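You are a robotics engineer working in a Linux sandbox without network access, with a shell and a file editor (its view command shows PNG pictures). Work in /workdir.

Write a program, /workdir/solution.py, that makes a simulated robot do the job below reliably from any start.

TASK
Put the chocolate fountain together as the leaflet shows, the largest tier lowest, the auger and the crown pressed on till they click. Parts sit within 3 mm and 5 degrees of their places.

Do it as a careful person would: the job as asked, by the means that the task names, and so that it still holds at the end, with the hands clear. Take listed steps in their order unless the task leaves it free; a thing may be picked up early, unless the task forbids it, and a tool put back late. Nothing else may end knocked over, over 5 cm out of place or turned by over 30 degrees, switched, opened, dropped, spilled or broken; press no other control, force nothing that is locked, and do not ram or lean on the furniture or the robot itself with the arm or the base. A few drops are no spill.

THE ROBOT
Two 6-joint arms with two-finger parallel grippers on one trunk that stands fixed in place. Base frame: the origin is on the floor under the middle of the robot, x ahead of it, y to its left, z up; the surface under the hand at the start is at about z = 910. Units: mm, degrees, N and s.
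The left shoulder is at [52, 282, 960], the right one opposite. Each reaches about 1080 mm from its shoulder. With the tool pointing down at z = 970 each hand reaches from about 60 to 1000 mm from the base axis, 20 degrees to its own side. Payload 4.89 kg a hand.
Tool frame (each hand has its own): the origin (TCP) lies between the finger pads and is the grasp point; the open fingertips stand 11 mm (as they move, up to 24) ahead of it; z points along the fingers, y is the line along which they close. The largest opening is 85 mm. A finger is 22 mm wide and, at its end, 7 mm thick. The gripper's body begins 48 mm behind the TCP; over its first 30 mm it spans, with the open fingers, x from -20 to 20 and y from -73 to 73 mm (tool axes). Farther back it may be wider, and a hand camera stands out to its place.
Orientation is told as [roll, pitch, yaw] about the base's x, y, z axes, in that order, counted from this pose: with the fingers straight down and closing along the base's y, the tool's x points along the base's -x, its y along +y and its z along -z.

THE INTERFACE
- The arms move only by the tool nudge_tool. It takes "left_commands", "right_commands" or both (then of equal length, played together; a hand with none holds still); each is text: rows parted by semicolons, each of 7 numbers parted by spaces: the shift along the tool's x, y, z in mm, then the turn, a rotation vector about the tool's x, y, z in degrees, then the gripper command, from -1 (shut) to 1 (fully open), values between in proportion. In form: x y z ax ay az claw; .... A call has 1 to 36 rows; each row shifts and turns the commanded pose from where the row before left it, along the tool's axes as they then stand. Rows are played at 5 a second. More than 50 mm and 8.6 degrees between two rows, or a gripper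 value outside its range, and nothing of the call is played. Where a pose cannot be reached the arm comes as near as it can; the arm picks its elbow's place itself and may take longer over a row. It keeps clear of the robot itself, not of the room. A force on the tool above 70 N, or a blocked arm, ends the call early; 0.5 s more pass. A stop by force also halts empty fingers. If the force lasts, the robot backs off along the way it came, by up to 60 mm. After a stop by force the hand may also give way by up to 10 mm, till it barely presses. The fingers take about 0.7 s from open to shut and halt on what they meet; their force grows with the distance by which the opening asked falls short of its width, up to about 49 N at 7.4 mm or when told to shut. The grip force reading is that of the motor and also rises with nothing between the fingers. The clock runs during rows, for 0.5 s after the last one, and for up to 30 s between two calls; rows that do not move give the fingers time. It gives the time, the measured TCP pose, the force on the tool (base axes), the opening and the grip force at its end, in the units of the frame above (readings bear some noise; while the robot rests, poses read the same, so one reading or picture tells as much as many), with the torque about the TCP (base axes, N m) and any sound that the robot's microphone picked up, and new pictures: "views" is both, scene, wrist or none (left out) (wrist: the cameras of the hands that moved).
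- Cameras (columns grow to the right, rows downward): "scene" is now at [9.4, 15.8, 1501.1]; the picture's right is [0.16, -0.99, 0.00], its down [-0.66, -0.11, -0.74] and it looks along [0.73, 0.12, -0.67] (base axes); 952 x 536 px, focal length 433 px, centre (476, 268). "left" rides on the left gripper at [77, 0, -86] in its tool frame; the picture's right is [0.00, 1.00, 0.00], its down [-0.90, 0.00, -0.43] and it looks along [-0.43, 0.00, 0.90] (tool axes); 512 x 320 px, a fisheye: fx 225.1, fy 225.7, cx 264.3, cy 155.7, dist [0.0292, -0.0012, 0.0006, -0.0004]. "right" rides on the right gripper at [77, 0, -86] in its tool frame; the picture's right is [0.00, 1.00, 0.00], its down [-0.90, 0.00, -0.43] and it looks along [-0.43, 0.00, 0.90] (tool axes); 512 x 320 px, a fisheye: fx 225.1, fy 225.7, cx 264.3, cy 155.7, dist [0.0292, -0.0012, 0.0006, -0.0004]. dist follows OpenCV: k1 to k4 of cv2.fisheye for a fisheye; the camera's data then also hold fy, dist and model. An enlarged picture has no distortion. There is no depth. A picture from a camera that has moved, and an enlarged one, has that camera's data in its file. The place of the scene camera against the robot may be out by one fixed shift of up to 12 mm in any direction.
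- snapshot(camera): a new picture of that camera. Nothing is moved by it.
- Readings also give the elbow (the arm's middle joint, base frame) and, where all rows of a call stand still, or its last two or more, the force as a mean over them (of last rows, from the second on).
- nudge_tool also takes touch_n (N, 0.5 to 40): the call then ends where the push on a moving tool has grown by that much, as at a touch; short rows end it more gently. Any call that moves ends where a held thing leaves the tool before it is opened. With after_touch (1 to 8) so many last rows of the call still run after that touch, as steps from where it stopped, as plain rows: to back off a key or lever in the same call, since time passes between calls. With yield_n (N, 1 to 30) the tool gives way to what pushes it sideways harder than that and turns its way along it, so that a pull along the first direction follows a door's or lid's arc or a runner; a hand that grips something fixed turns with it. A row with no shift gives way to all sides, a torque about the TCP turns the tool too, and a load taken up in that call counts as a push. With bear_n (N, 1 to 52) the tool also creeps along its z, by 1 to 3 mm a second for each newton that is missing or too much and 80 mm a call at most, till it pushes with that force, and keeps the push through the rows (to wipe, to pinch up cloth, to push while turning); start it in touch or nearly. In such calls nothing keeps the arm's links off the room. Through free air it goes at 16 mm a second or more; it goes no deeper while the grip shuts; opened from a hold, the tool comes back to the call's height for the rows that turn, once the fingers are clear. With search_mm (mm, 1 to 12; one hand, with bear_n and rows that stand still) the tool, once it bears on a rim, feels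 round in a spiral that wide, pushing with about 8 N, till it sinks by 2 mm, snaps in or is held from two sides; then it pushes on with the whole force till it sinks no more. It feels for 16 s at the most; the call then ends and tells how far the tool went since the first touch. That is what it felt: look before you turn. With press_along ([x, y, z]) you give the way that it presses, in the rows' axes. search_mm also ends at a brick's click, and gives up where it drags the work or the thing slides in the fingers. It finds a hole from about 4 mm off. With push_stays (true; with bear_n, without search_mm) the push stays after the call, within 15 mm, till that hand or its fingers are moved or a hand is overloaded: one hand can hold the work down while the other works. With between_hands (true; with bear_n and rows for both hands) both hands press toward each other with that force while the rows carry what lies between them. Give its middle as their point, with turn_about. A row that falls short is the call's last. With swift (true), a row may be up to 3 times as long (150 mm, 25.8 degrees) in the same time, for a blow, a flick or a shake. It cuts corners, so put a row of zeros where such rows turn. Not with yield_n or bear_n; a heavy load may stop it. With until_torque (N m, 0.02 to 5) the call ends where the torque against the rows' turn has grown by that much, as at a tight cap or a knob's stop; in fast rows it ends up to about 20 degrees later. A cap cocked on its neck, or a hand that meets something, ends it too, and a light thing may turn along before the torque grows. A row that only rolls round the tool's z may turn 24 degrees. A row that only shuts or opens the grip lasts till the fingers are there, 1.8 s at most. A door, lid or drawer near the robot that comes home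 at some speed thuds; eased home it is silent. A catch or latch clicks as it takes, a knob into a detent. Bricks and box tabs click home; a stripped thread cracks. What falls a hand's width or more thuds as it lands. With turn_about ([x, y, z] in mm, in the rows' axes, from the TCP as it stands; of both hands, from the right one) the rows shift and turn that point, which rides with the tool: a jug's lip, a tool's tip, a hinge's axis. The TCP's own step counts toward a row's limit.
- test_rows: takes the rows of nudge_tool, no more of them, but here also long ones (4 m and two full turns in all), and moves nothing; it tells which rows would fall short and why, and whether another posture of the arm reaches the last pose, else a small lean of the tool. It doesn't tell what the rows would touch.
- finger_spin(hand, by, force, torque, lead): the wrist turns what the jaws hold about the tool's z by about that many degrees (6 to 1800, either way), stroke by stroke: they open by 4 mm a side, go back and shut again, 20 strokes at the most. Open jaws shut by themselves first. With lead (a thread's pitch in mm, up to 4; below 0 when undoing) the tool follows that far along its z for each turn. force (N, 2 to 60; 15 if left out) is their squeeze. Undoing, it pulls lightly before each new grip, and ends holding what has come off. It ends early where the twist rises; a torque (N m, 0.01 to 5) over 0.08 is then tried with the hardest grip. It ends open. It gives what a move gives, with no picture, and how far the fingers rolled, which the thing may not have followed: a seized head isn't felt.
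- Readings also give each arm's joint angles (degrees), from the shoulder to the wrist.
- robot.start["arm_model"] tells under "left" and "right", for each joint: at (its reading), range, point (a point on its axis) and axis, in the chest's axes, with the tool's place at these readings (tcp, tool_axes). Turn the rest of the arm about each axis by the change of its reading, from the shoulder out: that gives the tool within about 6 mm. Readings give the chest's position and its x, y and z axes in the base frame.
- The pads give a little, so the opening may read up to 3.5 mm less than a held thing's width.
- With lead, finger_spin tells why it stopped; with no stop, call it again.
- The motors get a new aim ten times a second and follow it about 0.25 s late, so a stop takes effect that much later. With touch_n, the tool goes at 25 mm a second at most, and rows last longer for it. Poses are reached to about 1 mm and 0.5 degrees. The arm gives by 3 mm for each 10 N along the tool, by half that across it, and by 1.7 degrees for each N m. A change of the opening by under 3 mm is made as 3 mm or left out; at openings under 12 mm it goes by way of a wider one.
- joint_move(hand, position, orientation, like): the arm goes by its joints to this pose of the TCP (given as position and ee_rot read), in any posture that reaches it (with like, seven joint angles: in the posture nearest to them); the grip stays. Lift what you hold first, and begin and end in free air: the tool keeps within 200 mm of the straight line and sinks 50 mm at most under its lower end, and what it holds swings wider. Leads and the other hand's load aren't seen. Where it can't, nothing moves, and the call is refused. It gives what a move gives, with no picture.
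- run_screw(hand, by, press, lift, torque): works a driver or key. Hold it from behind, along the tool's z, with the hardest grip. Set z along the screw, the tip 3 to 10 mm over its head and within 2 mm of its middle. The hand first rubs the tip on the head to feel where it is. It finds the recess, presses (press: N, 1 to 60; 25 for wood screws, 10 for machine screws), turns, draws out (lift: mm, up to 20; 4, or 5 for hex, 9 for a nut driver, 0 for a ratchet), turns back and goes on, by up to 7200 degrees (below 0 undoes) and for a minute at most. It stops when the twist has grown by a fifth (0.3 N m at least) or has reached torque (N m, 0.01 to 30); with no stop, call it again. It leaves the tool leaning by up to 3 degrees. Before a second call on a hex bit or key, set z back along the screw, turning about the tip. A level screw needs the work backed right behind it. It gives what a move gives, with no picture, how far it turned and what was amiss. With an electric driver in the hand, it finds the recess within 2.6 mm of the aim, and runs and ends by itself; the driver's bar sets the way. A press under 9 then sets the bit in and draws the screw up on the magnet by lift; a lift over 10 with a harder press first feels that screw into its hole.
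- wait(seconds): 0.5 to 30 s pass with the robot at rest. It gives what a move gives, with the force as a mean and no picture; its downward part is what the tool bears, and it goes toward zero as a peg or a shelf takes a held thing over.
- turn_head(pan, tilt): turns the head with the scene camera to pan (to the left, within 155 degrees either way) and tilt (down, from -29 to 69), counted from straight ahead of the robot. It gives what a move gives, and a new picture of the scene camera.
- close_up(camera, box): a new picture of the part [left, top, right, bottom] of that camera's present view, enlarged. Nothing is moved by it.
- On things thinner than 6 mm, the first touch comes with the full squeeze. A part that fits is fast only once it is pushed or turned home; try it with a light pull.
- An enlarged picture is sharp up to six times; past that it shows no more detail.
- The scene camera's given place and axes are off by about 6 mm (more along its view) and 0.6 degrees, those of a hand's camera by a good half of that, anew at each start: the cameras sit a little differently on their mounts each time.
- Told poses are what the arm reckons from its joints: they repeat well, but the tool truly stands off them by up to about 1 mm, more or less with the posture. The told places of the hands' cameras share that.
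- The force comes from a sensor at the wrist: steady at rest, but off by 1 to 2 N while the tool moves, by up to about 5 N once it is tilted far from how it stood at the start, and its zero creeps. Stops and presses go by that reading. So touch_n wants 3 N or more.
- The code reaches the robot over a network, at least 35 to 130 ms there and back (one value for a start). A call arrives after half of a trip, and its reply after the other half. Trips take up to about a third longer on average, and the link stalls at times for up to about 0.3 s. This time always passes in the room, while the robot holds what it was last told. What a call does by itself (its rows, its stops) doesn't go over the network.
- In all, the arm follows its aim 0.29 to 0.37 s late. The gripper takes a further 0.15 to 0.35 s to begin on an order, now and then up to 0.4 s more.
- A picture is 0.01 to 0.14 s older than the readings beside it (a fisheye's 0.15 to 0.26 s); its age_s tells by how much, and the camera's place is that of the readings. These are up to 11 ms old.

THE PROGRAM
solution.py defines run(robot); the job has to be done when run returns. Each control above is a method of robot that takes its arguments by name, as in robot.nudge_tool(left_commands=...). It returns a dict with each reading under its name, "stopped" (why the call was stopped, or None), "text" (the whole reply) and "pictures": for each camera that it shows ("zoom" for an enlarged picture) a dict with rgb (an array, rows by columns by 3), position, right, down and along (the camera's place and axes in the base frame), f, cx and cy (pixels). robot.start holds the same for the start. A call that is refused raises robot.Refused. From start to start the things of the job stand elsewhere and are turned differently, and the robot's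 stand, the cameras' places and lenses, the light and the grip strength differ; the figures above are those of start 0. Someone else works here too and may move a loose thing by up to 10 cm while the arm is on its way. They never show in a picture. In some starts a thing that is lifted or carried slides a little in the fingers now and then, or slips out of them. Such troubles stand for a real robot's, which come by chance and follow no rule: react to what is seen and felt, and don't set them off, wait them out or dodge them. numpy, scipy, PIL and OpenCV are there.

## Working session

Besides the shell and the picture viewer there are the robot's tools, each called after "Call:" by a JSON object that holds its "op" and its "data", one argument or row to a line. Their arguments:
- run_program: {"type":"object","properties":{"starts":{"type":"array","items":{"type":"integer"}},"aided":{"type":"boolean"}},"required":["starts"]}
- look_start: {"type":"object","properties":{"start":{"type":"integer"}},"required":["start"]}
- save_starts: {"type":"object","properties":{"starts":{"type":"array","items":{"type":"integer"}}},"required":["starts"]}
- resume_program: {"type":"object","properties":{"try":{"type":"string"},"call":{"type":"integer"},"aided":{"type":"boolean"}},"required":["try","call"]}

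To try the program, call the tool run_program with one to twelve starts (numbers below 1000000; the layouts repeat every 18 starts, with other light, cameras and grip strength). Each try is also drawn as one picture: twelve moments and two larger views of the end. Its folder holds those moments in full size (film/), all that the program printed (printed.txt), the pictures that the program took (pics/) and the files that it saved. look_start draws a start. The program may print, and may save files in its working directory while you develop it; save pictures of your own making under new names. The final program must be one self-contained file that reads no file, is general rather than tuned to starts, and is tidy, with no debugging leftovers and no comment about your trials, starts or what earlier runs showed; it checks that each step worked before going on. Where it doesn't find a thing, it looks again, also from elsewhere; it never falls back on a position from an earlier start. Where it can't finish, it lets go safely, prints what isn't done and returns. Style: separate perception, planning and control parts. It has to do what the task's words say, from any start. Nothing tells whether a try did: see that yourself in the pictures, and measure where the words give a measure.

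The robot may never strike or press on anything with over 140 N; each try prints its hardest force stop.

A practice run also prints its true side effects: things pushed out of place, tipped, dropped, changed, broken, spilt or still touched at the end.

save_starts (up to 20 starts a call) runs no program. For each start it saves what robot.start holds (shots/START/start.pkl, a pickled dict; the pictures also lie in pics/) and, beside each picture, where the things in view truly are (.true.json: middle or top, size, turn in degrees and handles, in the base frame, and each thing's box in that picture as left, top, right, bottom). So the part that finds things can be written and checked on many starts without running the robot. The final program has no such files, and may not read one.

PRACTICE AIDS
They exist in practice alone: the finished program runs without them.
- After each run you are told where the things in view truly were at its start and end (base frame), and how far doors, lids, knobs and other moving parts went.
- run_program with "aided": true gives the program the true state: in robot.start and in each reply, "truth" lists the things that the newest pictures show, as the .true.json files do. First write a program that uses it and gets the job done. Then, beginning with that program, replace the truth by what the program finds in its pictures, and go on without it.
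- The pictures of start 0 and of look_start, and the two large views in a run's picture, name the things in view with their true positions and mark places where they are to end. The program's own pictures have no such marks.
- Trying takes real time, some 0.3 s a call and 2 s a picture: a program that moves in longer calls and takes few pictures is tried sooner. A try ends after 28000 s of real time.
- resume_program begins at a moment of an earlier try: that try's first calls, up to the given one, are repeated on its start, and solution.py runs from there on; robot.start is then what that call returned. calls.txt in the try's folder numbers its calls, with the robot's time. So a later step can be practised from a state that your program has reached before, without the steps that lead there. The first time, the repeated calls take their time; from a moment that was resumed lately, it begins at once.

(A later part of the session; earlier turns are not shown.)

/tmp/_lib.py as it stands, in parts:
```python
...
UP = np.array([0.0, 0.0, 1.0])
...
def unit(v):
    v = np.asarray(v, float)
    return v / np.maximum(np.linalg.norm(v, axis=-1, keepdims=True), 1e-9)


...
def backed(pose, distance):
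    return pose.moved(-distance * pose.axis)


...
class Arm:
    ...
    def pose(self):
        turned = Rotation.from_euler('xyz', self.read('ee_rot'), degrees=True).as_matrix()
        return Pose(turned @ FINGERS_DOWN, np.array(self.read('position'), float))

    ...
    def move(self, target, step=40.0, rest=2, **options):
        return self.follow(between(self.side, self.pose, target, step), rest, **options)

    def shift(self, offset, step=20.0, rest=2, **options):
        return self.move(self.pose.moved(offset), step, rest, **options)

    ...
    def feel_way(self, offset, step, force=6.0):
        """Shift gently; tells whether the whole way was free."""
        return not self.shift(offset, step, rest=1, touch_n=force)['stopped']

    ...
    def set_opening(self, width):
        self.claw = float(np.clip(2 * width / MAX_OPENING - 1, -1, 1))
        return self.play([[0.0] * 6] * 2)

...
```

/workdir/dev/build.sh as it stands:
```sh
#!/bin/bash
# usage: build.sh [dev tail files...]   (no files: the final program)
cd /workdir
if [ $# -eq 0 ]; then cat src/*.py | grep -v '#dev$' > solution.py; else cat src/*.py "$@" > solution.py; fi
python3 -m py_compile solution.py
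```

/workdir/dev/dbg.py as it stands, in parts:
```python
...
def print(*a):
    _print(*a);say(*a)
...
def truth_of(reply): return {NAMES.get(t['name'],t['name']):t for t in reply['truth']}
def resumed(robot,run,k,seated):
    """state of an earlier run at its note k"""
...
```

Call:
{"op": "resume_program", "data": {
  "try": "045_start16",
  "call": 172,
  "aided": true
}}

```text
start 16: the program ran to its end; ended at 429 s after 24 calls; force stops 0; side effects: none; picture: runs/046_start16/film.png
truly, at the start (base frame, mm): fountain motor base middle [536.0, -387.0, 960.0], turned 92.0 degrees; fountain bowl middle [540.0, -144.0, 941.0], turned -88.0 degrees; fountain tower middle [596.0, -26.0, 1009.0], turned 5.0 degrees; large tier middle [452.0, 29.0, 934.0], turned 177.0 degrees; medium tier middle [478.0, 167.0, 934.0], turned -88.0 degrees; small tier middle [465.0, 322.0, 934.0], turned 179.0 degrees; auger guide middle [601.0, 159.0, 928.0], turned 122.0 degrees; auger middle [599.0, 114.0, 1006.0], turned -88.0 degrees; fountain crown middle [608.0, 326.0, 938.0], turned -10.0 degrees; fountain parts board middle [531.0, 51.0, 922.0], turned -88.0 degrees
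truly, at the end (base frame, mm): fountain motor base middle [536.0, -387.0, 960.0], turned 92.0 degrees; fountain bowl middle [532.0, -387.0, 1002.0], turned -103.0 degrees; fountain tower middle [532.0, -388.0, 1074.0], turned -23.0 degrees; large tier middle [484.0, 81.0, 934.0], turned -176.0 degrees; medium tier middle [478.0, 168.0, 934.0], turned -87.0 degrees; small tier middle [465.0, 322.0, 934.0], turned 179.0 degrees; auger guide middle [601.0, 159.0, 928.0], turned 122.0 degrees; auger middle [532.0, -387.0, 1085.0], turned -111.0 degrees; fountain crown middle [608.0, 326.0, 938.0], turned -10.0 degrees; fountain parts board middle [531.0, 51.0, 922.0], turned -88.0 degrees; kitchen scale tare button middle [714.0, -135.0, 929.0], slid to -0.0 (shut 0.0, open 2.0); kitchen scale middle [800.0, -80.0, 919.0], turned -90.0 degrees; cream jug middle [760.0, 142.0, 960.0], turned 150.0 degrees; dessert spoon middle [789.0, -221.0, 914.0], turned 178.0 degrees; baking top drawer middle [589.0, 110.0, 764.0], slid to 0.0 (shut 0.0, open 355.0); orange half middle [720.0, -354.0, 940.0], turned 90.0 degrees
truly, parts that move: baking top drawer slides from 0 (shut) to 355 (open) mm: 0 at the start, 0 to 0 on the way, 0 at the end; kitchen scale tare button slides from 0 (shut) to 2 (open) mm: -0 at the start, -0 to -0 on the way, -0 at the end; press arm turns from -62 (shut) to 0 (open) degrees: -61.8 at the start, -61.8 to -61.8 on the way, -61.8 at the end; mixing left drawer slides from 0 (shut) to 355 (open) mm: 0 at the start, 0 to 0 on the way, 0 at the end
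a [ 495.1  -40.3 1047.3] [-0.02  0.82 -0.57] 5.5 [ 1.4 -0.5  0.3] {'centre': [494.0, -7.0, 986.0], 'tilt': 80}
{'name': 'large tier', 'centre': [494.0, -7.0, 986.0], 'size': [120.0, 120.0, 30.0], 'yaw': -176.0, 'tilt': 80, 'foot_top_z': [910.0, 1062.0]}
b [ 494.5  -40.2 1040.1] [-0.01  0.83 -0.56] 5.5 [1.9 0.8 2.6] {'centre': [494.0, -7.0, 979.0], 'tilt': 80}
c [ 494.6  -40.3 1040.1] [-0.02  0.82 -0.56] 23.9 [1.9 0.2 0.8] {'centre': [484.0, 81.0, 934.0], 'tilt': 180}
d0 [ 494.4  -48.2 1045.9] [-0.02  0.82 -0.56] 23.9 [2.1 0.6 0.5] {'centre': [484.0, 81.0, 934.0], 'tilt': 180}
d1 [ 495.   -56.4 1051.1] [-0.02  0.82 -0.56] 23.9 [2.4 1.  0.4] {'centre': [484.0, 81.0, 934.0], 'tilt': 180}
d2 [ 495.   -64.5 1057.3] [-0.02  0.82 -0.56] 23.9 [1.9 0.6 0.7] {'centre': [484.0, 81.0, 934.0], 'tilt': 180}
d3 [ 495.3  -73.  1062.7] [-0.02  0.82 -0.56] 23.9 [2.  0.5 0.7] {'centre': [484.0, 81.0, 934.0], 'tilt': 180}
```

```bash
cd /workdir; cat > dev/tail_x.py <<'E'
def run(robot):
    job=resumed(robot,None,None,3);arm=job.arms['right'];eyes=job.lookout.eyes;arm.claw=-1
    def tell(tag):
        r=robot.snapshot(camera='scene');t=truth_of(r).get('large tier')
        print(tag,arm.pose.p,arm.pose.axis,arm.width,arm.force,t and {k:t[k] for k in t if k in('centre','tilt','turn')})
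    tell('a')
    arm.feel_way(-20*UP,4.0);tell('b')
    back=unit(-arm.pose.axis*[1,1,0])
    for k in range(3):
        r=arm.shift(20*back,4.0,bear_n=6,press_along=(arm.pose.R.T@-UP).tolist());tell(f'drag{k} {r["stopped"]}')
    arm.set_opening(24);tell('c')
    for k in range(4):
        arm.move(backed(arm.pose,10),15.0);tell(f'd{k}')
E
dev/build.sh dev/dbg.py dev/tail_state.py dev/tail_x.py
```

```text
(no output)
```

Call:
{"op": "resume_program", "data": {
  "try": "045_start16",
  "call": 172,
  "aided": true
}}

```text
start 16: the program ran to its end; ended at 433 s after 22 calls; force stops 0; side effects: none; picture: runs/047_start16/film.png
truly, at the start (base frame, mm): fountain motor base middle [536.0, -387.0, 960.0], turned 92.0 degrees; fountain bowl middle [540.0, -144.0, 941.0], turned -88.0 degrees; fountain tower middle [596.0, -26.0, 1009.0], turned 5.0 degrees; large tier middle [452.0, 29.0, 934.0], turned 177.0 degrees; medium tier middle [478.0, 167.0, 934.0], turned -88.0 degrees; small tier middle [465.0, 322.0, 934.0], turned 179.0 degrees; auger guide middle [601.0, 159.0, 928.0], turned 122.0 degrees; auger middle [599.0, 114.0, 1006.0], turned -88.0 degrees; fountain crown middle [608.0, 326.0, 938.0], turned -10.0 degrees; fountain parts board middle [531.0, 51.0, 922.0], turned -88.0 degrees
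truly, at the end (base frame, mm): fountain motor base middle [536.0, -387.0, 960.0], turned 92.0 degrees; fountain bowl middle [532.0, -387.0, 1002.0], turned -103.0 degrees; fountain tower middle [532.0, -388.0, 1074.0], turned -23.0 degrees; large tier middle [494.0, -136.0, 934.0], turned -161.0 degrees; medium tier middle [478.0, 167.0, 934.0], turned -88.0 degrees; small tier middle [465.0, 322.0, 934.0], turned 179.0 degrees; auger guide middle [601.0, 159.0, 928.0], turned 122.0 degrees; fountain crown middle [609.0, 326.0, 938.0], turned -10.0 degrees; fountain parts board middle [531.0, 51.0, 922.0], turned -88.0 degrees; kitchen scale tare button middle [714.0, -135.0, 929.0], slid to -0.0 (shut 0.0, open 2.0); kitchen scale middle [800.0, -80.0, 919.0], turned -90.0 degrees; orange half middle [720.0, -354.0, 940.0], turned 90.0 degrees; dessert spoon middle [789.0, -221.0, 914.0], turned 178.0 degrees; mixing left drawer middle [592.0, -365.0, 767.0], slid to 0.0 (shut 0.0, open 355.0); baking top drawer middle [589.0, 110.0, 764.0], slid to 0.0 (shut 0.0, open 355.0); cream jug middle [760.0, 142.0, 960.0], turned 150.0 degrees
truly, parts that move: kitchen scale tare button slides from 0 (shut) to 2 (open) mm: -0 at the start, -0 to -0 on the way, -0 at the end; baking top drawer slides from 0 (shut) to 355 (open) mm: 0 at the start, 0 to 0 on the way, 0 at the end; mixing left drawer slides from 0 (shut) to 355 (open) mm: 0 at the start, 0 to 0 on the way, 0 at the end
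a [ 495.1  -40.3 1047.3] [-0.02  0.82 -0.57] 5.5 [ 1.4 -0.5  0.3] {'centre': [494.0, -7.0, 986.0], 'tilt': 80}
b [ 494.8  -40.1 1040. ] [-0.01  0.83 -0.56] 5.5 [2.6 0.  2.4] {'centre': [494.0, -7.0, 979.0], 'tilt': 80}
drag0 None [ 495.2  -59.8 1039.6] [-0.02  0.83 -0.56] 5.5 [2.2 1.7 3.9] {'centre': [494.0, -25.0, 979.0], 'tilt': 78}
drag1 None [ 495.3  -79.7 1039.3] [-0.02  0.83 -0.56] 5.5 [1.1 0.5 6.3] {'centre': [495.0, -44.0, 979.0], 'tilt': 77}
drag2 None [ 495.2  -99.6 1038.3] [-0.02  0.83 -0.55] 5.5 [1.6 2.6 6.3] {'centre': [494.0, -62.0, 979.0], 'tilt': 75}
c [ 495.1  -99.5 1038.6] [-0.02  0.84 -0.55] 23.9 [2.4 1.  0.2] {'centre': [493.0, -70.0, 979.0], 'tilt': 73}
d0 [ 495.7 -107.4 1042.7] [-0.02  0.83 -0.56] 23.9 [1.9 0.3 0.9] {'centre': [492.0, -74.0, 979.0], 'tilt': 72}
d1 [ 495.8 -115.8 1047.5] [-0.02  0.83 -0.56] 23.9 [ 2.2  0.5 -0.1] {'centre': [491.0, -78.0, 979.0], 'tilt': 74}
d2 [ 495.8 -123.7 1053.4] [-0.02  0.83 -0.56] 23.9 [1.3 0.5 0.8] {'centre': [491.0, -81.0, 979.0], 'tilt': 74}
d3 [ 496.6 -132.7 1059.8] [-0.02  0.83 -0.56] 23.9 [1.3 0.4 0.7] {'centre': [494.0, -136.0, 934.0], 'tilt': 0}
```

```bash
cd /workdir; cat src/30_fit.py src/35_find.py; cat dev/k8.py
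```

```text
# =============================================================================
# Perception: fitting a part's outline to the edges in pictures
# =============================================================================

SEEN = 0.25  # the least match of a part that is really there
SURE = 0.33  # a match that other things' edges do not give by chance


@dataclass(frozen=True)
class Doubt:
    """How far off a guessed pose may be."""
    sideways: float
    height: float
    tilt: float

    def spread(self, shape):
        spin = 12.0 if shape.spins else 1e-3
        return np.array([self.sideways, self.sideways, self.height, self.tilt, self.tilt, spin])


@dataclass(frozen=True)
class Fit:
    """A fitted pose. `match` is the share of the outline that lies on clear edges."""
    pose: Pose
    match: float
    by_view: tuple = ()  #dev


def shades(view):
    """The picture, smoothed and with its dark tones spread."""
    if 'shades' not in view.cache:
        view.cache['shades'] = cv2.GaussianBlur(np.sqrt(view.rgb.astype(np.float32) + 8), (0, 0), 0.6)
    return view.cache['shades']


def edges_across(view, pixels, tangents, reach, scale):
    """For each pixel, the offsets (in pixels) and clearness (0 to 1) of the best edges across its tangent."""
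    window = int(max(6, 2.0 * scale))
    offsets = np.arange(-int(reach) - window, int(reach) + window + 1, dtype=np.float32)
    normals = tangents[:, ::-1] * [-1, 1]
    lines = (pixels[:, None] + offsets[:, None] * normals[:, None]).astype(np.float32)
    colour = 0
    for along in np.linspace(-1, 1, 5) * max(2.5, 0.8 * scale):
        at = lines + (along * tangents[:, None]).astype(np.float32)
        colour = colour + cv2.remap(shades(view), at, None, cv2.INTER_LINEAR, borderMode=cv2.BORDER_REPLICATE) / 5
    slope = np.linalg.norm(colour[:, 2:] - colour[:, :-2], axis=-1)
    usual = cv2.blur(slope, (2 * window + 1, 1)) + 0.12
    left, mid, right = (slope[:, window - 1 + k:slope.shape[1] - window + k + 1][:, :-1] for k in (-1, 0, 1))
    usual = usual[:, window - 1:window - 1 + mid.shape[1]]
    clear = np.where((mid > left) & (mid >= right), np.clip((mid / usual - 1.1) / 1.4, 0, 1), 0)
    place = offsets[window:window + mid.shape[1]] + (right - left) / (2 * np.maximum(2 * mid - left - right, 1e-6))
    best = np.argsort(-clear - 1e-3 * mid * (clear > 0), axis=1)[:, :4]
    return np.take_along_axis(place, best, 1), np.take_along_axis(clear, best, 1)


def even_weights(pixels, spacing):
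    """Weights under which each stretch of an outline's picture counts once, however it is foreshortened."""
    x, y = (pixels / spacing).astype(np.float32).T
    return 1 / (np.maximum(1 - ((x - x[:, None]) ** 2 + (y - y[:, None]) ** 2) / 2, 0).sum(1) / 2)


def measure(shape, pose, view, reach, covers):
    """How the outline's points move with the pose, and where edges lie across them (in mm)."""
    eye, middle = view.pose.p, shape.middle(pose)
    if not view.shows(view.project(middle), -shape.bulk_radius * view.scale_at(middle)):
        return None
    spacing = max(1.2, shape.radius / 25, shape.height / 70)
    points, tangents = shape.outline(pose, eye, spacing)
    keep = view.shows(view.project(points), 3)
    for cover, place in covers:
        if cover.may_hide(place, middle, shape.bulk_radius, eye):
            keep &= ~cover.hides(place.inverse()(points), place.inverse()(eye))
    if keep.sum() < 25:
        return None
    points, tangents = points[keep], tangents[keep]
    pixels = view.project(points)
    ahead = unit(view.project(points + 0.05 * tangents) - pixels)
    across = unit(np.cross(points - eye, tangents))
    gain = ((view.project(points + 0.05 * across) - pixels) * ahead[:, ::-1] * [-1, 1]).sum(1) / 0.05
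    scale = view.scale_at(middle)
    offsets, clear = edges_across(view, pixels, ahead, max(reach * scale, 4), scale)
    motion = np.hstack([across, np.radians(np.cross(points - middle, across) @ pose.R)])
    blur = np.full(len(points), max(0.22, 0.7 / scale, shape.radius / 250))
    return motion, offsets / gain[:, None], clear, blur, even_weights(pixels, spacing * scale)


def agreement(shifts, offsets, clear, blur):
    """How well each shifted outline point meets each of its edges."""
    return clear * np.exp(-0.5 * ((shifts[..., None] - offsets) / blur[:, None]) ** 2)


def best_change(motion, offsets, clear, blur, weights, spread, home, tries):
    """The small change of pose that brings most of the outline onto edges, held loosely to `home`."""
    changes = np.random.default_rng(0).normal(size=(tries, 6)) * spread * 0.8
    changes[0] = 0
    widths = (1.0, 0.7, 0.5, 0.35, 0, 0, 0) if tries > 1 else (0.35, 0, 0, 0)
    stiffness = 6.0 / spread ** 2
    clear = clear * (weights / weights.mean())[:, None]

    def merit(width):
        on_edges = agreement(changes @ motion.T, offsets, clear, np.maximum(blur, width)).max(-1).sum(1)
        return on_edges - 0.5 * (stiffness * (changes - home) ** 2).sum(1) * 0.3

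    changes = changes[np.argsort(-merit(1.0))[:16]]
    for width in widths:
        soft = np.maximum(blur, width)
        weight = agreement(changes @ motion.T, offsets, clear, soft)
        nearest = weight.argmax(-1)[..., None]
        target = np.take_along_axis(np.broadcast_to(offsets, weight.shape), nearest, -1)[..., 0]
        weight = np.take_along_axis(weight, nearest, -1)[..., 0] / soft ** 2
        normal = np.einsum('ni,sn,nj->sij', motion, weight, motion, optimize=True) + np.diag(stiffness)
        changes = np.linalg.solve(normal, ((weight * target) @ motion + stiffness * home)[..., None])[..., 0]
    return changes[merit(0).argmax()]


def fit_part(shape, guess, views, doubt, covers=()):
    """Fit a part's pose near a guess. `covers` are (solid, pose) that may hide some of it."""
    spread = doubt.spread(shape)
    reach = float(np.clip(2 * max(doubt.sideways, doubt.height / 2, np.radians(doubt.tilt) * shape.height / 2), 2, 10))
    pose, total = guess, np.zeros(6)
    for narrowing, tries in ((1.0, 300), (0.4, 60), (0.2, 1), (0.2, 0)):
        measured = [measure(shape, pose, view, max(reach * narrowing, 2.0), covers) for view in views]
        if not any(measured):
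            return Fit(guess, 0.0)
        columns = [np.concatenate(column) for column in zip(*filter(None, measured))]
        if not tries:
            break
        change = best_change(*columns, spread, -total, tries)
        total += change
        middle = shape.middle(pose)
        pose = pose.turned(turn(pose.R @ change[3:]), middle).moved(change[:3])
    motion, offsets, clear, blur, weights = columns
    match = agreement(np.zeros(len(motion)), offsets, clear, blur).max(-1) @ weights / (weights.sum() + 20)
    return Fit(pose, float(match), tuple(agreement(np.zeros(len(m[0])), *m[1:4]).max(-1) @ m[4] / (m[4].sum() + 20) if m else 0 for m in measured))  #dev
    return Fit(pose, float(match))


def best_of(fits):
    return max(fits, key=lambda fit: fit.match, default=Fit(IDENTITY, 0.0))


def spun(shape, pose):
    """The pose turned every way about its own axis, for a part on which that shows."""
    return [pose @ Pose(turn([0, 0, spin]), np.zeros(3)) for spin in (range(0, 360, 30) if shape.spins else [0])]


def fit_resting(shape, guesses, views, covers):
    """Fit a part that lies on the counter or the board; what nearly stands upright is set upright.

    The guesses, the likeliest first, and the result are judged in each view alone, as the cameras
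    may disagree by some mm.
    """
    doubt = Doubt(3.0, 1.5, 5.0)
    alone = {guess: [fit_part(shape, guess, [view], doubt, covers) for view in views] for guess in guesses}
    merit = {guess: sum(max(fit.match, SEEN) for fit in fits) for guess, fits in alone.items()}
    merit[guesses[0]] += 0.05
    best = max(merit, key=merit.get)
    starts = [best] + [fit.pose for fit in alone[best]]
    fit = best_of(fit_part(shape, start, views, doubt, covers) for start in starts)
    fit = best_of([fit, fit_part(shape, fit.pose, views, Doubt(1.5, 1.5, 3.0), covers)])
    if fit.pose.tilt < 1.5:
        upright = fit.pose.turned(swing(fit.pose.axis, UP), shape.middle(fit.pose))
        fit = fit_part(shape, upright, views, Doubt(1.0, 1.0, 0.3), covers)
    matches = [fit_part(shape, fit.pose, [view], Doubt(2.0, 2.0, 2.0), covers).match for view in views]
    if len(matches) > 1 and min(matches) > SEEN:
        fit = replace(fit, match=max(fit.match, min(matches) + 0.05))
    return fit


def fit_in_view(shape, guess, view, tilt, covers):
    """Fit a part in one view whose camera may stand some mm off."""
    level = swing(UP, unit(shape.middle(guess) - view.pose.p))
    shifts = [level @ [x, y, 0] for x in (0, -4, 4) for y in (0, -4, 4)]
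    fits = [fit_part(shape, guess.moved(shift), [view], Doubt(1.6, 1.6, tilt), covers) for shift in shifts]
    return max(fits, key=lambda fit: fit.match - 0.006 * np.linalg.norm(fit.pose.p - guess.p))


def triangulate(shape, rough, views, tilt, covers):
    """Refine a fit to where the lines of sight cross, each view being fitted alone.

    Returns the fit, and (view, pose) for each view that shows the part.
    """
    own = [(view, fit_in_view(shape, rough.pose, view, tilt, covers)) for view in views]
    say('   own', *[f'{view.camera} {fit.pose.p - rough.pose.p} {fit.match:.2f}' for view, fit in own])  #dev
    own = [(view, fit) for view, fit in own if fit.match > SEEN]
    poses = [rough.pose] + [fit.pose for _, fit in own]
    middles, axes = np.array([shape.middle(pose) for pose in poses]), np.array([pose.axis for pose in poses])
    sights = [unit(shape.middle(fit.pose) - view.pose.p) for view, fit in own]
    across = np.array([np.eye(3)] + [np.eye(3) - 0.97 * np.outer(sight, sight) for sight in sights])
    trust = np.array([0.03] + [fit.match for _, fit in own]) ** 2
    misses = np.zeros(len(poses))
    for _ in range(4):
        weights = across * (trust / (1 + (misses / 2.5) ** 2))[:, None, None]
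        middle, axis = (np.linalg.solve(weights.sum(0), np.einsum('nij,nj->i', weights, v)) for v in (middles, axes))
        misses = np.linalg.norm(np.einsum('nij,nj->ni', across, middles - middle), axis=1)
    pose = correction(rough.pose, Pose.along(middle - unit(axis) * shape.height / 2, unit(axis))) @ rough.pose
    agreeing = sorted((fit.match for (_, fit), miss in zip(own, misses[1:]) if miss < 4), reverse=True)
    return Fit(pose, max([rough.match, *agreeing[1:]])), [(view, fit.pose) for view, fit in own]


def fit_near(shape, guesses, views, doubt, covers):
    """The best fit of a part near some guesses, in views from different sides."""
    rough = best_of(fit_part(shape, guess, views, doubt, covers) for guess in guesses)
    return triangulate(shape, rough, views, 1.5, covers)[0]


def fit_held(load, tool, views, covers):
    """Fit a hand's load, which may have slid down or toward the fingertips, or even swung between the pads."""
    part, doubt = load.part, Doubt(2.5, 2.5, 3.0)
    slides = [distance * way for distance in np.arange(5, 7 + part.height / 5, 5) for way in (-UP, tool.axis)]
    slid = [(tool @ load.in_hand).moved(slide) for slide in [np.zeros(3), *slides]]
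    fit = fit_near(part, slid, views, doubt, covers)
    if fit.match > SEEN:
        return fit
    pads = tool.at(fingertip_reach(load.width) - PAD_HALF_WIDTH)
    swung = [pose.turned(turn(angle * tool.R[:, 1]), pads) for pose in slid for angle in range(-21, 22, 6)]
    swung_fit = fit_near(part, swung, views, doubt, covers)
    return swung_fit if swung_fit.match > SURE else fit


def agree_on(shape, guess, views, covers):
    """Fit an upright part of known height.

    Returns the fit, and by camera the shift that makes that camera show the part there.
    """
    rough = fit_part(shape, guess, views, Doubt(2.5, 1.0, 0.01), covers)
    fit, own = triangulate(shape, rough, views, 0.01, covers)
    pose = guess.moved((fit.pose.p - guess.p) * [1, 1, 0])
    return Fit(pose, fit.match), {view.camera: pose.p - seen.p for view, seen in own}


# =============================================================================
# Perception: searching a picture for a part
# =============================================================================

SUPPORTS = (BOARD_Z, COUNTER_Z, SCALE_Z)


class EdgeMap:
    """How much more than its surroundings each place of a view looks like an edge, by direction,
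    and in three more layers how speckled, how white and how colourful it is."""

    directions = 12

    def __init__(self, view, height=BOARD_Z):
        self.view = view
        sight = view.pose.R @ [*(view.size / 2 - view.centre) / view.f, 1.0]
        self.shrink = min(1.0, 1.15 / view.scale_at(view.pose.p + sight * (height - view.pose.p[2]) / sight[2]))
        picture = cv2.resize(shades(view), None, fx=self.shrink, fy=self.shrink, interpolation=cv2.INTER_AREA)
        x, y = np.meshgrid(np.arange(-6.0, 7), np.arange(-6.0, 7))
        layers, slopes = [], []
        for angle in np.arange(self.directions) * np.pi / self.directions:
            along, across = x * np.cos(angle) + y * np.sin(angle), y * np.cos(angle) - x * np.sin(angle)
            kernel = across * np.exp(-0.5 * (across / 0.8) ** 2 - 0.5 * (along / 2.2) ** 2)
            slope = np.sqrt(cv2.filter2D(picture, -1, kernel / np.abs(kernel).sum()) ** 2 @ np.ones(3, np.float32))
            slopes.append(cv2.GaussianBlur(slope, (0, 0), 4.0))
            clear = np.clip((slope / (slopes[-1] + 0.06) - 1.1) / 1.4, 0, 1)
            clear = cv2.GaussianBlur(cv2.dilate(clear, np.ones((3, 3))), (0, 0), 1.0)
            layers.append(clear - cv2.blur(clear, (45, 45)))
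        speckle = np.min(slopes, axis=0)
        smooth = cv2.blur(picture, (3, 3))
        light = smooth.min(-1)
        layers += [np.minimum(speckle / np.percentile(speckle, 80), 1), np.minimum(light / np.percentile(light, 90), 1),
                   np.clip(4 * (0.8 - light / smooth.max(-1)), 0, 1)]
        self.rows = len(picture) + 2
        self.stack = np.vstack([np.pad(layer, 1) for layer in layers]).astype(np.float32)

    def values_at(self, points, layers, shifts):
        view = self.view
        local = [((points - view.pose.p) @ axis).astype(np.float32) + (shifts @ axis).astype(np.float32)[:, None]
                 for axis in view.pose.R.T]
        gain = float(view.f[0] * self.shrink) / np.maximum(local[2], 1.0)
        u, v = (local[k] * gain + float((view.centre[k] + 0.5) * self.shrink + 0.5) for k in (0, 1))
        v = np.clip(v, 0, self.rows - 1) + np.float32(layers * self.rows)
        return cv2.remap(self.stack, u, v, cv2.INTER_NEAREST)

    def score(self, points, tangents, shifts, spacing):
        """The mean evidence along an outline, for each shift of it. Edges of one direction alone count little."""
        pixels = self.view.project(points)
        ahead = self.view.project(points + 0.05 * tangents) - pixels
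        angles = np.arctan2(ahead[:, 1], ahead[:, 0])
        weights = even_weights(pixels, spacing * self.view.scale_at(points.mean(0)))
        main = np.angle(np.exp(2j * angles) @ weights) / 2
        groups = np.column_stack([np.cos(angles - main) ** 2, np.sin(angles - main) ** 2]) * weights[:, None]
        layers = np.round(angles / np.pi * self.directions) % self.directions
        means = self.values_at(points, layers, shifts) @ (groups / groups.sum(0)).astype(np.float32)
        return (means.mean(1) + means.min(1)) / 2

    def speckle(self, points, shifts):
        return self.values_at(points, self.directions, shifts).mean(1)

    def unlikeness(self, shape, pose, shifts):
        """How little the tones on the part are those of white plastic, or of plain steel."""
        core = pose(np.linspace(0.15, 0.85, 7)[:, None] * shape.height * UP)
        body = core if shape.white else pose(shape.skin[::len(shape.skin) // 15])
        white, colourful = (self.values_at(body, self.directions + k, shifts).mean(1) for k in (1, 2))
        if shape.white:
            return 0.4 * (1 - white) + 0.3 * colourful
        return 0.3 * colourful + 0.15 * min(shape.height / 150, 1) * self.speckle(core, shifts)


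def shifts_within(reach, pitch):
    steps = [np.arange(-r, r + 0.1, pitch) for r in np.broadcast_to(reach, 2)]
    return np.array([[x, y, 0.0] for x in steps[0] for y in steps[1]])


def find_slab(edges, half, middles):
    """The pose of a flat thing's top near one of some middles: four edges, plain inside and speckled outside."""
    corners = np.array([[1, 1, 0], [-1, 1, 0], [-1, -1, 0], [1, -1, 0]]) * [*half, 0]
    sides = np.roll(corners, -1, 0) - corners
    points = np.vstack([corners + sides * share for share in np.linspace(0.04, 0.96, 24)])
    tangents = np.tile(unit(sides), (24, 1))
    outward = 14 * np.cross(tangents, UP)
    shifts, found = shifts_within((100, 240), 3.0), []
    for yaw, middle in itertools.product(np.arange(-8, 8.1, 0.5), middles):
        pose = Pose(turn([0, 0, yaw]), np.array(middle, float))
        scores = edges.score(pose(points), tangents @ pose.R.T, shifts, 8.0)
        scores += edges.speckle(pose(points + outward), shifts) - edges.speckle(pose(points - outward), shifts)
        found.append((scores.max(), pose.moved(shifts[scores.argmax()])))
    return max(found, key=lambda pair: pair[0])[1]


def resting(shape, rotation, place, support):
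    """The pose of the part with its middle over a place and its lowest point on a support."""
    axis = rotation[:, 2]
    return Pose(rotation, np.array([*place[:2], support + shape.depth_below_middle(axis)]) - axis * shape.height / 2)


def likely_poses(shape, edges, region, tilts, support):
    """(score, pose) of the part resting on a support within a region (low and high xy), best first."""
    low, high = np.asarray(region, float)
    counts = np.ceil((high - low) / 150).astype(int)
    reach = (high - low) / counts / 2
    shifts, spacing = shifts_within(reach, 2.5), max(2.5, shape.bulk_radius / 11)
    found = []
    for rotation, tile in itertools.product(shape.attitudes(tilts), np.ndindex(*counts)):
        pose = resting(shape, rotation, low + (2 * np.array(tile) + 1) * reach, support)
        scores = edges.score(*shape.outline(pose, edges.view.pose.p, spacing), shifts, spacing)
        scores -= edges.unlikeness(shape, pose, shifts)
        for _ in range(2):
            found.append((float(scores.max()), pose.moved(shifts[scores.argmax()])))
            scores[np.abs(shifts - shifts[scores.argmax()]).max(1) < 15] = -1
    return sorted(found, key=lambda pair: -pair[0])


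def skyline(fountain):
    """How high the fountain's parts reach, for each mm of distance from their axis."""
    top = np.full(250, COUNTER_Z)
    for part, pose in fountain.items():
        profile = np.linspace(part.corners, part.corners + part.sides, 80).reshape(-1, 2)
        np.maximum.at(top, profile[:, 0].astype(int), profile[:, 1] + pose.p[2])
    return top


def perches(shape, tilt, top):
    """Where the middle of a part that is tipped toward x can stay on a skyline, borne up from all sides."""
    skin = (shape.skin - shape.height / 2 * UP) @ turn([0, tilt, 0]).T
    places = shifts_within(105, 2.5)
    places = places[np.linalg.norm(places, axis=1) < 105]
    heights = top[cdist(places[:, :2], -skin[:, :2]).astype(int)] - skin[:, 2]
    places[:, 2] = heights.max(1)
    touching = np.float32(heights > places[:, 2:] - 7)
    sides = np.float32(skin @ circle(np.arange(8) * np.pi / 4)[0].T > -10)
    return places[(touching @ sides).all(1)]


def lodged_poses(shape, maps, fountain):
    """(score, pose) of the part resting anyhow on the fountain's parts, by several edge maps, best first."""
    top, spacing, found = skyline(fountain), max(2.5, shape.bulk_radius / 11), []
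    for tilt in np.linspace(1, 179, int(np.pi * shape.bulk_radius / 7)):
        places = perches(shape, tilt, top)
        levels = places[:, 2] // 60
        for rotation, level in itertools.product(shape.attitudes([tilt]), set(levels)):
            heading = turn([0, 0, np.degrees(np.arctan2(rotation[1, 2], rotation[0, 2]))])
            middles = places[levels == level] @ heading.T + fountain[BASE].p * [1, 1, 0]
            pose = Pose(rotation, middles.mean(0) - shape.height / 2 * rotation[:, 2])
            shifts = middles - middles.mean(0)
            scores = sum(edges.score(*shape.outline(pose, edges.view.pose.p, spacing), shifts, spacing)
                         for edges in maps)
            found.append((float(scores.max()), pose.moved(shifts[scores.argmax()])))
    return sorted(found, key=lambda pair: -pair[0])


def find_lodged(shape, views, fountain, height):
    """The best fit of a part that may have come to rest on the fountain, in views aimed at a height."""
    guesses = []
    for _, pose in lodged_poses(shape, [EdgeMap(view, height) for view in views], fountain)[:400]:
        if len(guesses) < 30 and all(np.linalg.norm(pose.p - guess.p) > 6 for guess in guesses):
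            guesses.append(pose)
    return best_of(fit_part(shape, guess, views, Doubt(3.0, 3.0, 6.0), fountain.items()) for guess in guesses)


def explained(shape, pose, eye, known):
    """Whether the leaflet or a known part stands where this one would be, or such a part hides it."""
    if BASE in known:
        ahead, left, _ = shape.middle(pose) - known[BASE].p
        if abs(ahead) < LEAFLET_HALF_DEPTH + 60 and left < -LEAFLET_FROM_BASE:
            return True
    body = pose(np.linspace(0.1, 0.9, 5)[:, None] * shape.height * UP)
    hidden = np.zeros(len(body), bool)
    for part, place in known.items():
        middle = place.inverse()(shape.middle(pose))
        if part is not BOWL and np.hypot(*middle[:2]) < part.radius and -8 < middle[2] < part.height + 8:
            return True
        points = body if part in (BASE, BOWL) else body + 60 * unit(body - eye)
        hidden |= part.hides(place.inverse()(points), place.inverse()(eye))
    return hidden.all()


def oddness(shape, pose, board):
    """A penalty for what loose parts seldom do: lie tipped, lie off the board, or float over it."""
    beyond = np.abs(board.inverse()(shape.middle(pose))[:2]) - BOARD_HALF
    floats = beyond.max() < -shape.radius and abs(shape.bottom(pose) - BOARD_Z) > 4
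    return 0.04 * (pose.tilt > 3) + np.clip(beyond.max(), 0, 120) / 1500 + 0.15 * floats


class Search:
    """Looks for parts in some views, and lets further views help to judge what it finds.

    `known` are the poses of the parts that are already accounted for.
    """

    def __init__(self, searched, further=()):
        self.maps = [EdgeMap(view) for view in searched]
        self.views = [*searched, *further]

    def board(self):
        return find_slab(self.maps[0], BOARD_HALF, [(480, 60, BOARD_Z), (680, 60, BOARD_Z)])

    def scale(self, board):
        return find_slab(self.maps[0], SCALE_HALF, [(board.p[0] + 290, board.p[1] - 100, SCALE_Z)])

    def candidates(self, shape, edges, region, tilts, support, known):
        chosen = []
        for _, pose in likely_poses(shape, edges, region, tilts, support)[:300]:
            same = [p for p in chosen if np.linalg.norm(shape.middle(p) - shape.middle(pose)) < 15]
            if len(same) < 3 and all(angle_between(p.axis, pose.axis) > 15 for p in same):
                if not explained(shape, pose, edges.view.pose.p, known):
                    chosen.append(pose)
            if len(chosen) == (10 if any(tilts) else 3):
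                break
        return chosen

    def fits(self, shape, region, tilts, supports, known):
        """Fits of a part within a region (low and high xy), on each support in turn."""
        doubt, covers = Doubt(2.5, 1.5, 7.0 if any(tilts) else 0.8), list(known.items())
        rough = [(fit_part(shape, pose, [edges.view], doubt, covers), edges) for edges in self.maps
                 for pose in self.candidates(shape, edges, region, tilts, supports[0], known)]
        found = []
        for first, edges in sorted(rough, key=lambda pair: -pair[0].match)[:3 + len(self.maps)]:
            eye = edges.view.pose.p
            sight = shape.middle(first.pose) - eye
            penalty = float(edges.unlikeness(shape, first.pose, np.zeros((1, 3)))[0])
            for support in supports:
                guess = first.pose.moved(sight / sight[2] * (support - shape.bottom(first.pose)))
                fit = fit_part(shape, guess, self.views, doubt, covers)
                if not explained(shape, fit.pose, eye, known):
                    found.append(Fit(fit.pose, fit.match - penalty))
        return found

    def standing(self, shape, board, height):
        """The best fit of the base or the bowl, upright at a height over the counter."""
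        region = board.p[:2] + [[-160, -620], [200, -240]]
        return best_of(self.fits(shape, region, (0,), (COUNTER_Z + height,), {}))

    def vessels(self, board):
        """The poses of the jug and the cup that stand behind the board, and of their handles."""
        found = {}
        for vessel, handle in HANDLES.items():
            body = best_of(self.fits(vessel, board.p[:2] + [[130, -450], [370, 450]], (0,), (COUNTER_Z,), {}))
            turned = best_of(fit_part(handle, pose, self.views, Doubt(0.5, 0.5, 0.1))
                             for pose in spun(handle, body.pose))
            say('vessel', vessel.name, body.pose.p, body.match, turned.match)  #dev
            if body.match + turned.match > 2 * SEEN:
                found.update({vessel: body.pose, handle: turned.pose})
        return found

    def loose(self, shape, board, known):
        """The places where a loose part may lie, best first."""

        def judged(region, tilts):
            return [Fit(fit.pose, fit.match - oddness(shape, fit.pose, board))
                    for fit in self.fits(shape, region, tilts, SUPPORTS, known)]

        region = board.p[:2] + [[-140, -560], [300, 400]]
        found = judged(region, (0,))
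        if best_of(found).match > 0.3:
            region = best_of(found).pose.p[:2] + [[-30, -30], [30, 30]]
        places = []
        for fit in sorted(found + judged(region, shape.rests), key=lambda fit: -fit.match):
            if fit.match > 0.08 and all(np.linalg.norm(shape.middle(fit.pose) - shape.middle(p)) > 25 for p in places):
                places.append(fit.pose)
        return places
import sys;__name__='x'
exec(open('/workdir/dev/shownote.py').read())
N=load_note('043_start9',43);w=true_world(9);w.parts=N['parts'];w.parts[LARGE_TIER]=N['fit'];w.seated=[BASE,BOWL,AUGER,TOWER]
t0=pinch_on(LARGE_TIER,0,90);print(t0.p,t0.R,t0.at(fingertip_reach(8)))
base=w.parts[BASE].p
for a in range(0,360,45):
    pose=N['fit'].turned(turn([0,0,a]),base);w.parts[LARGE_TIER]=pose
    t=time.time();pk=plan_pick(w,STEPS[3])
    print(a,round(time.time()-t,1),pk and (pk.side,pk.band.width,pk.tool.p,pk.tool.axis,'put',pk.put_down.p,pk.put_down.axis,round((pk.put_down@pk.tool.inverse()@pose).tilt)))
    if pk:
        load=Load(LARGE_TIER,pk.tool.inverse()@pose,8.);cl=pk.tool.R[:,1];up=pk.tool.moved(LIFT*unit(UP-cl[2]*cl))
        r0=plan_route(w,pk.side,parked_pose(pk.side),backed(pk.tool,STAND_OFF),85)
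        r=plan_route(w,pk.side,up,pk.put_down.moved(30*UP),8,load);print('   routes',r0 and len(r0),r and [x.p.round() for x in r])
```

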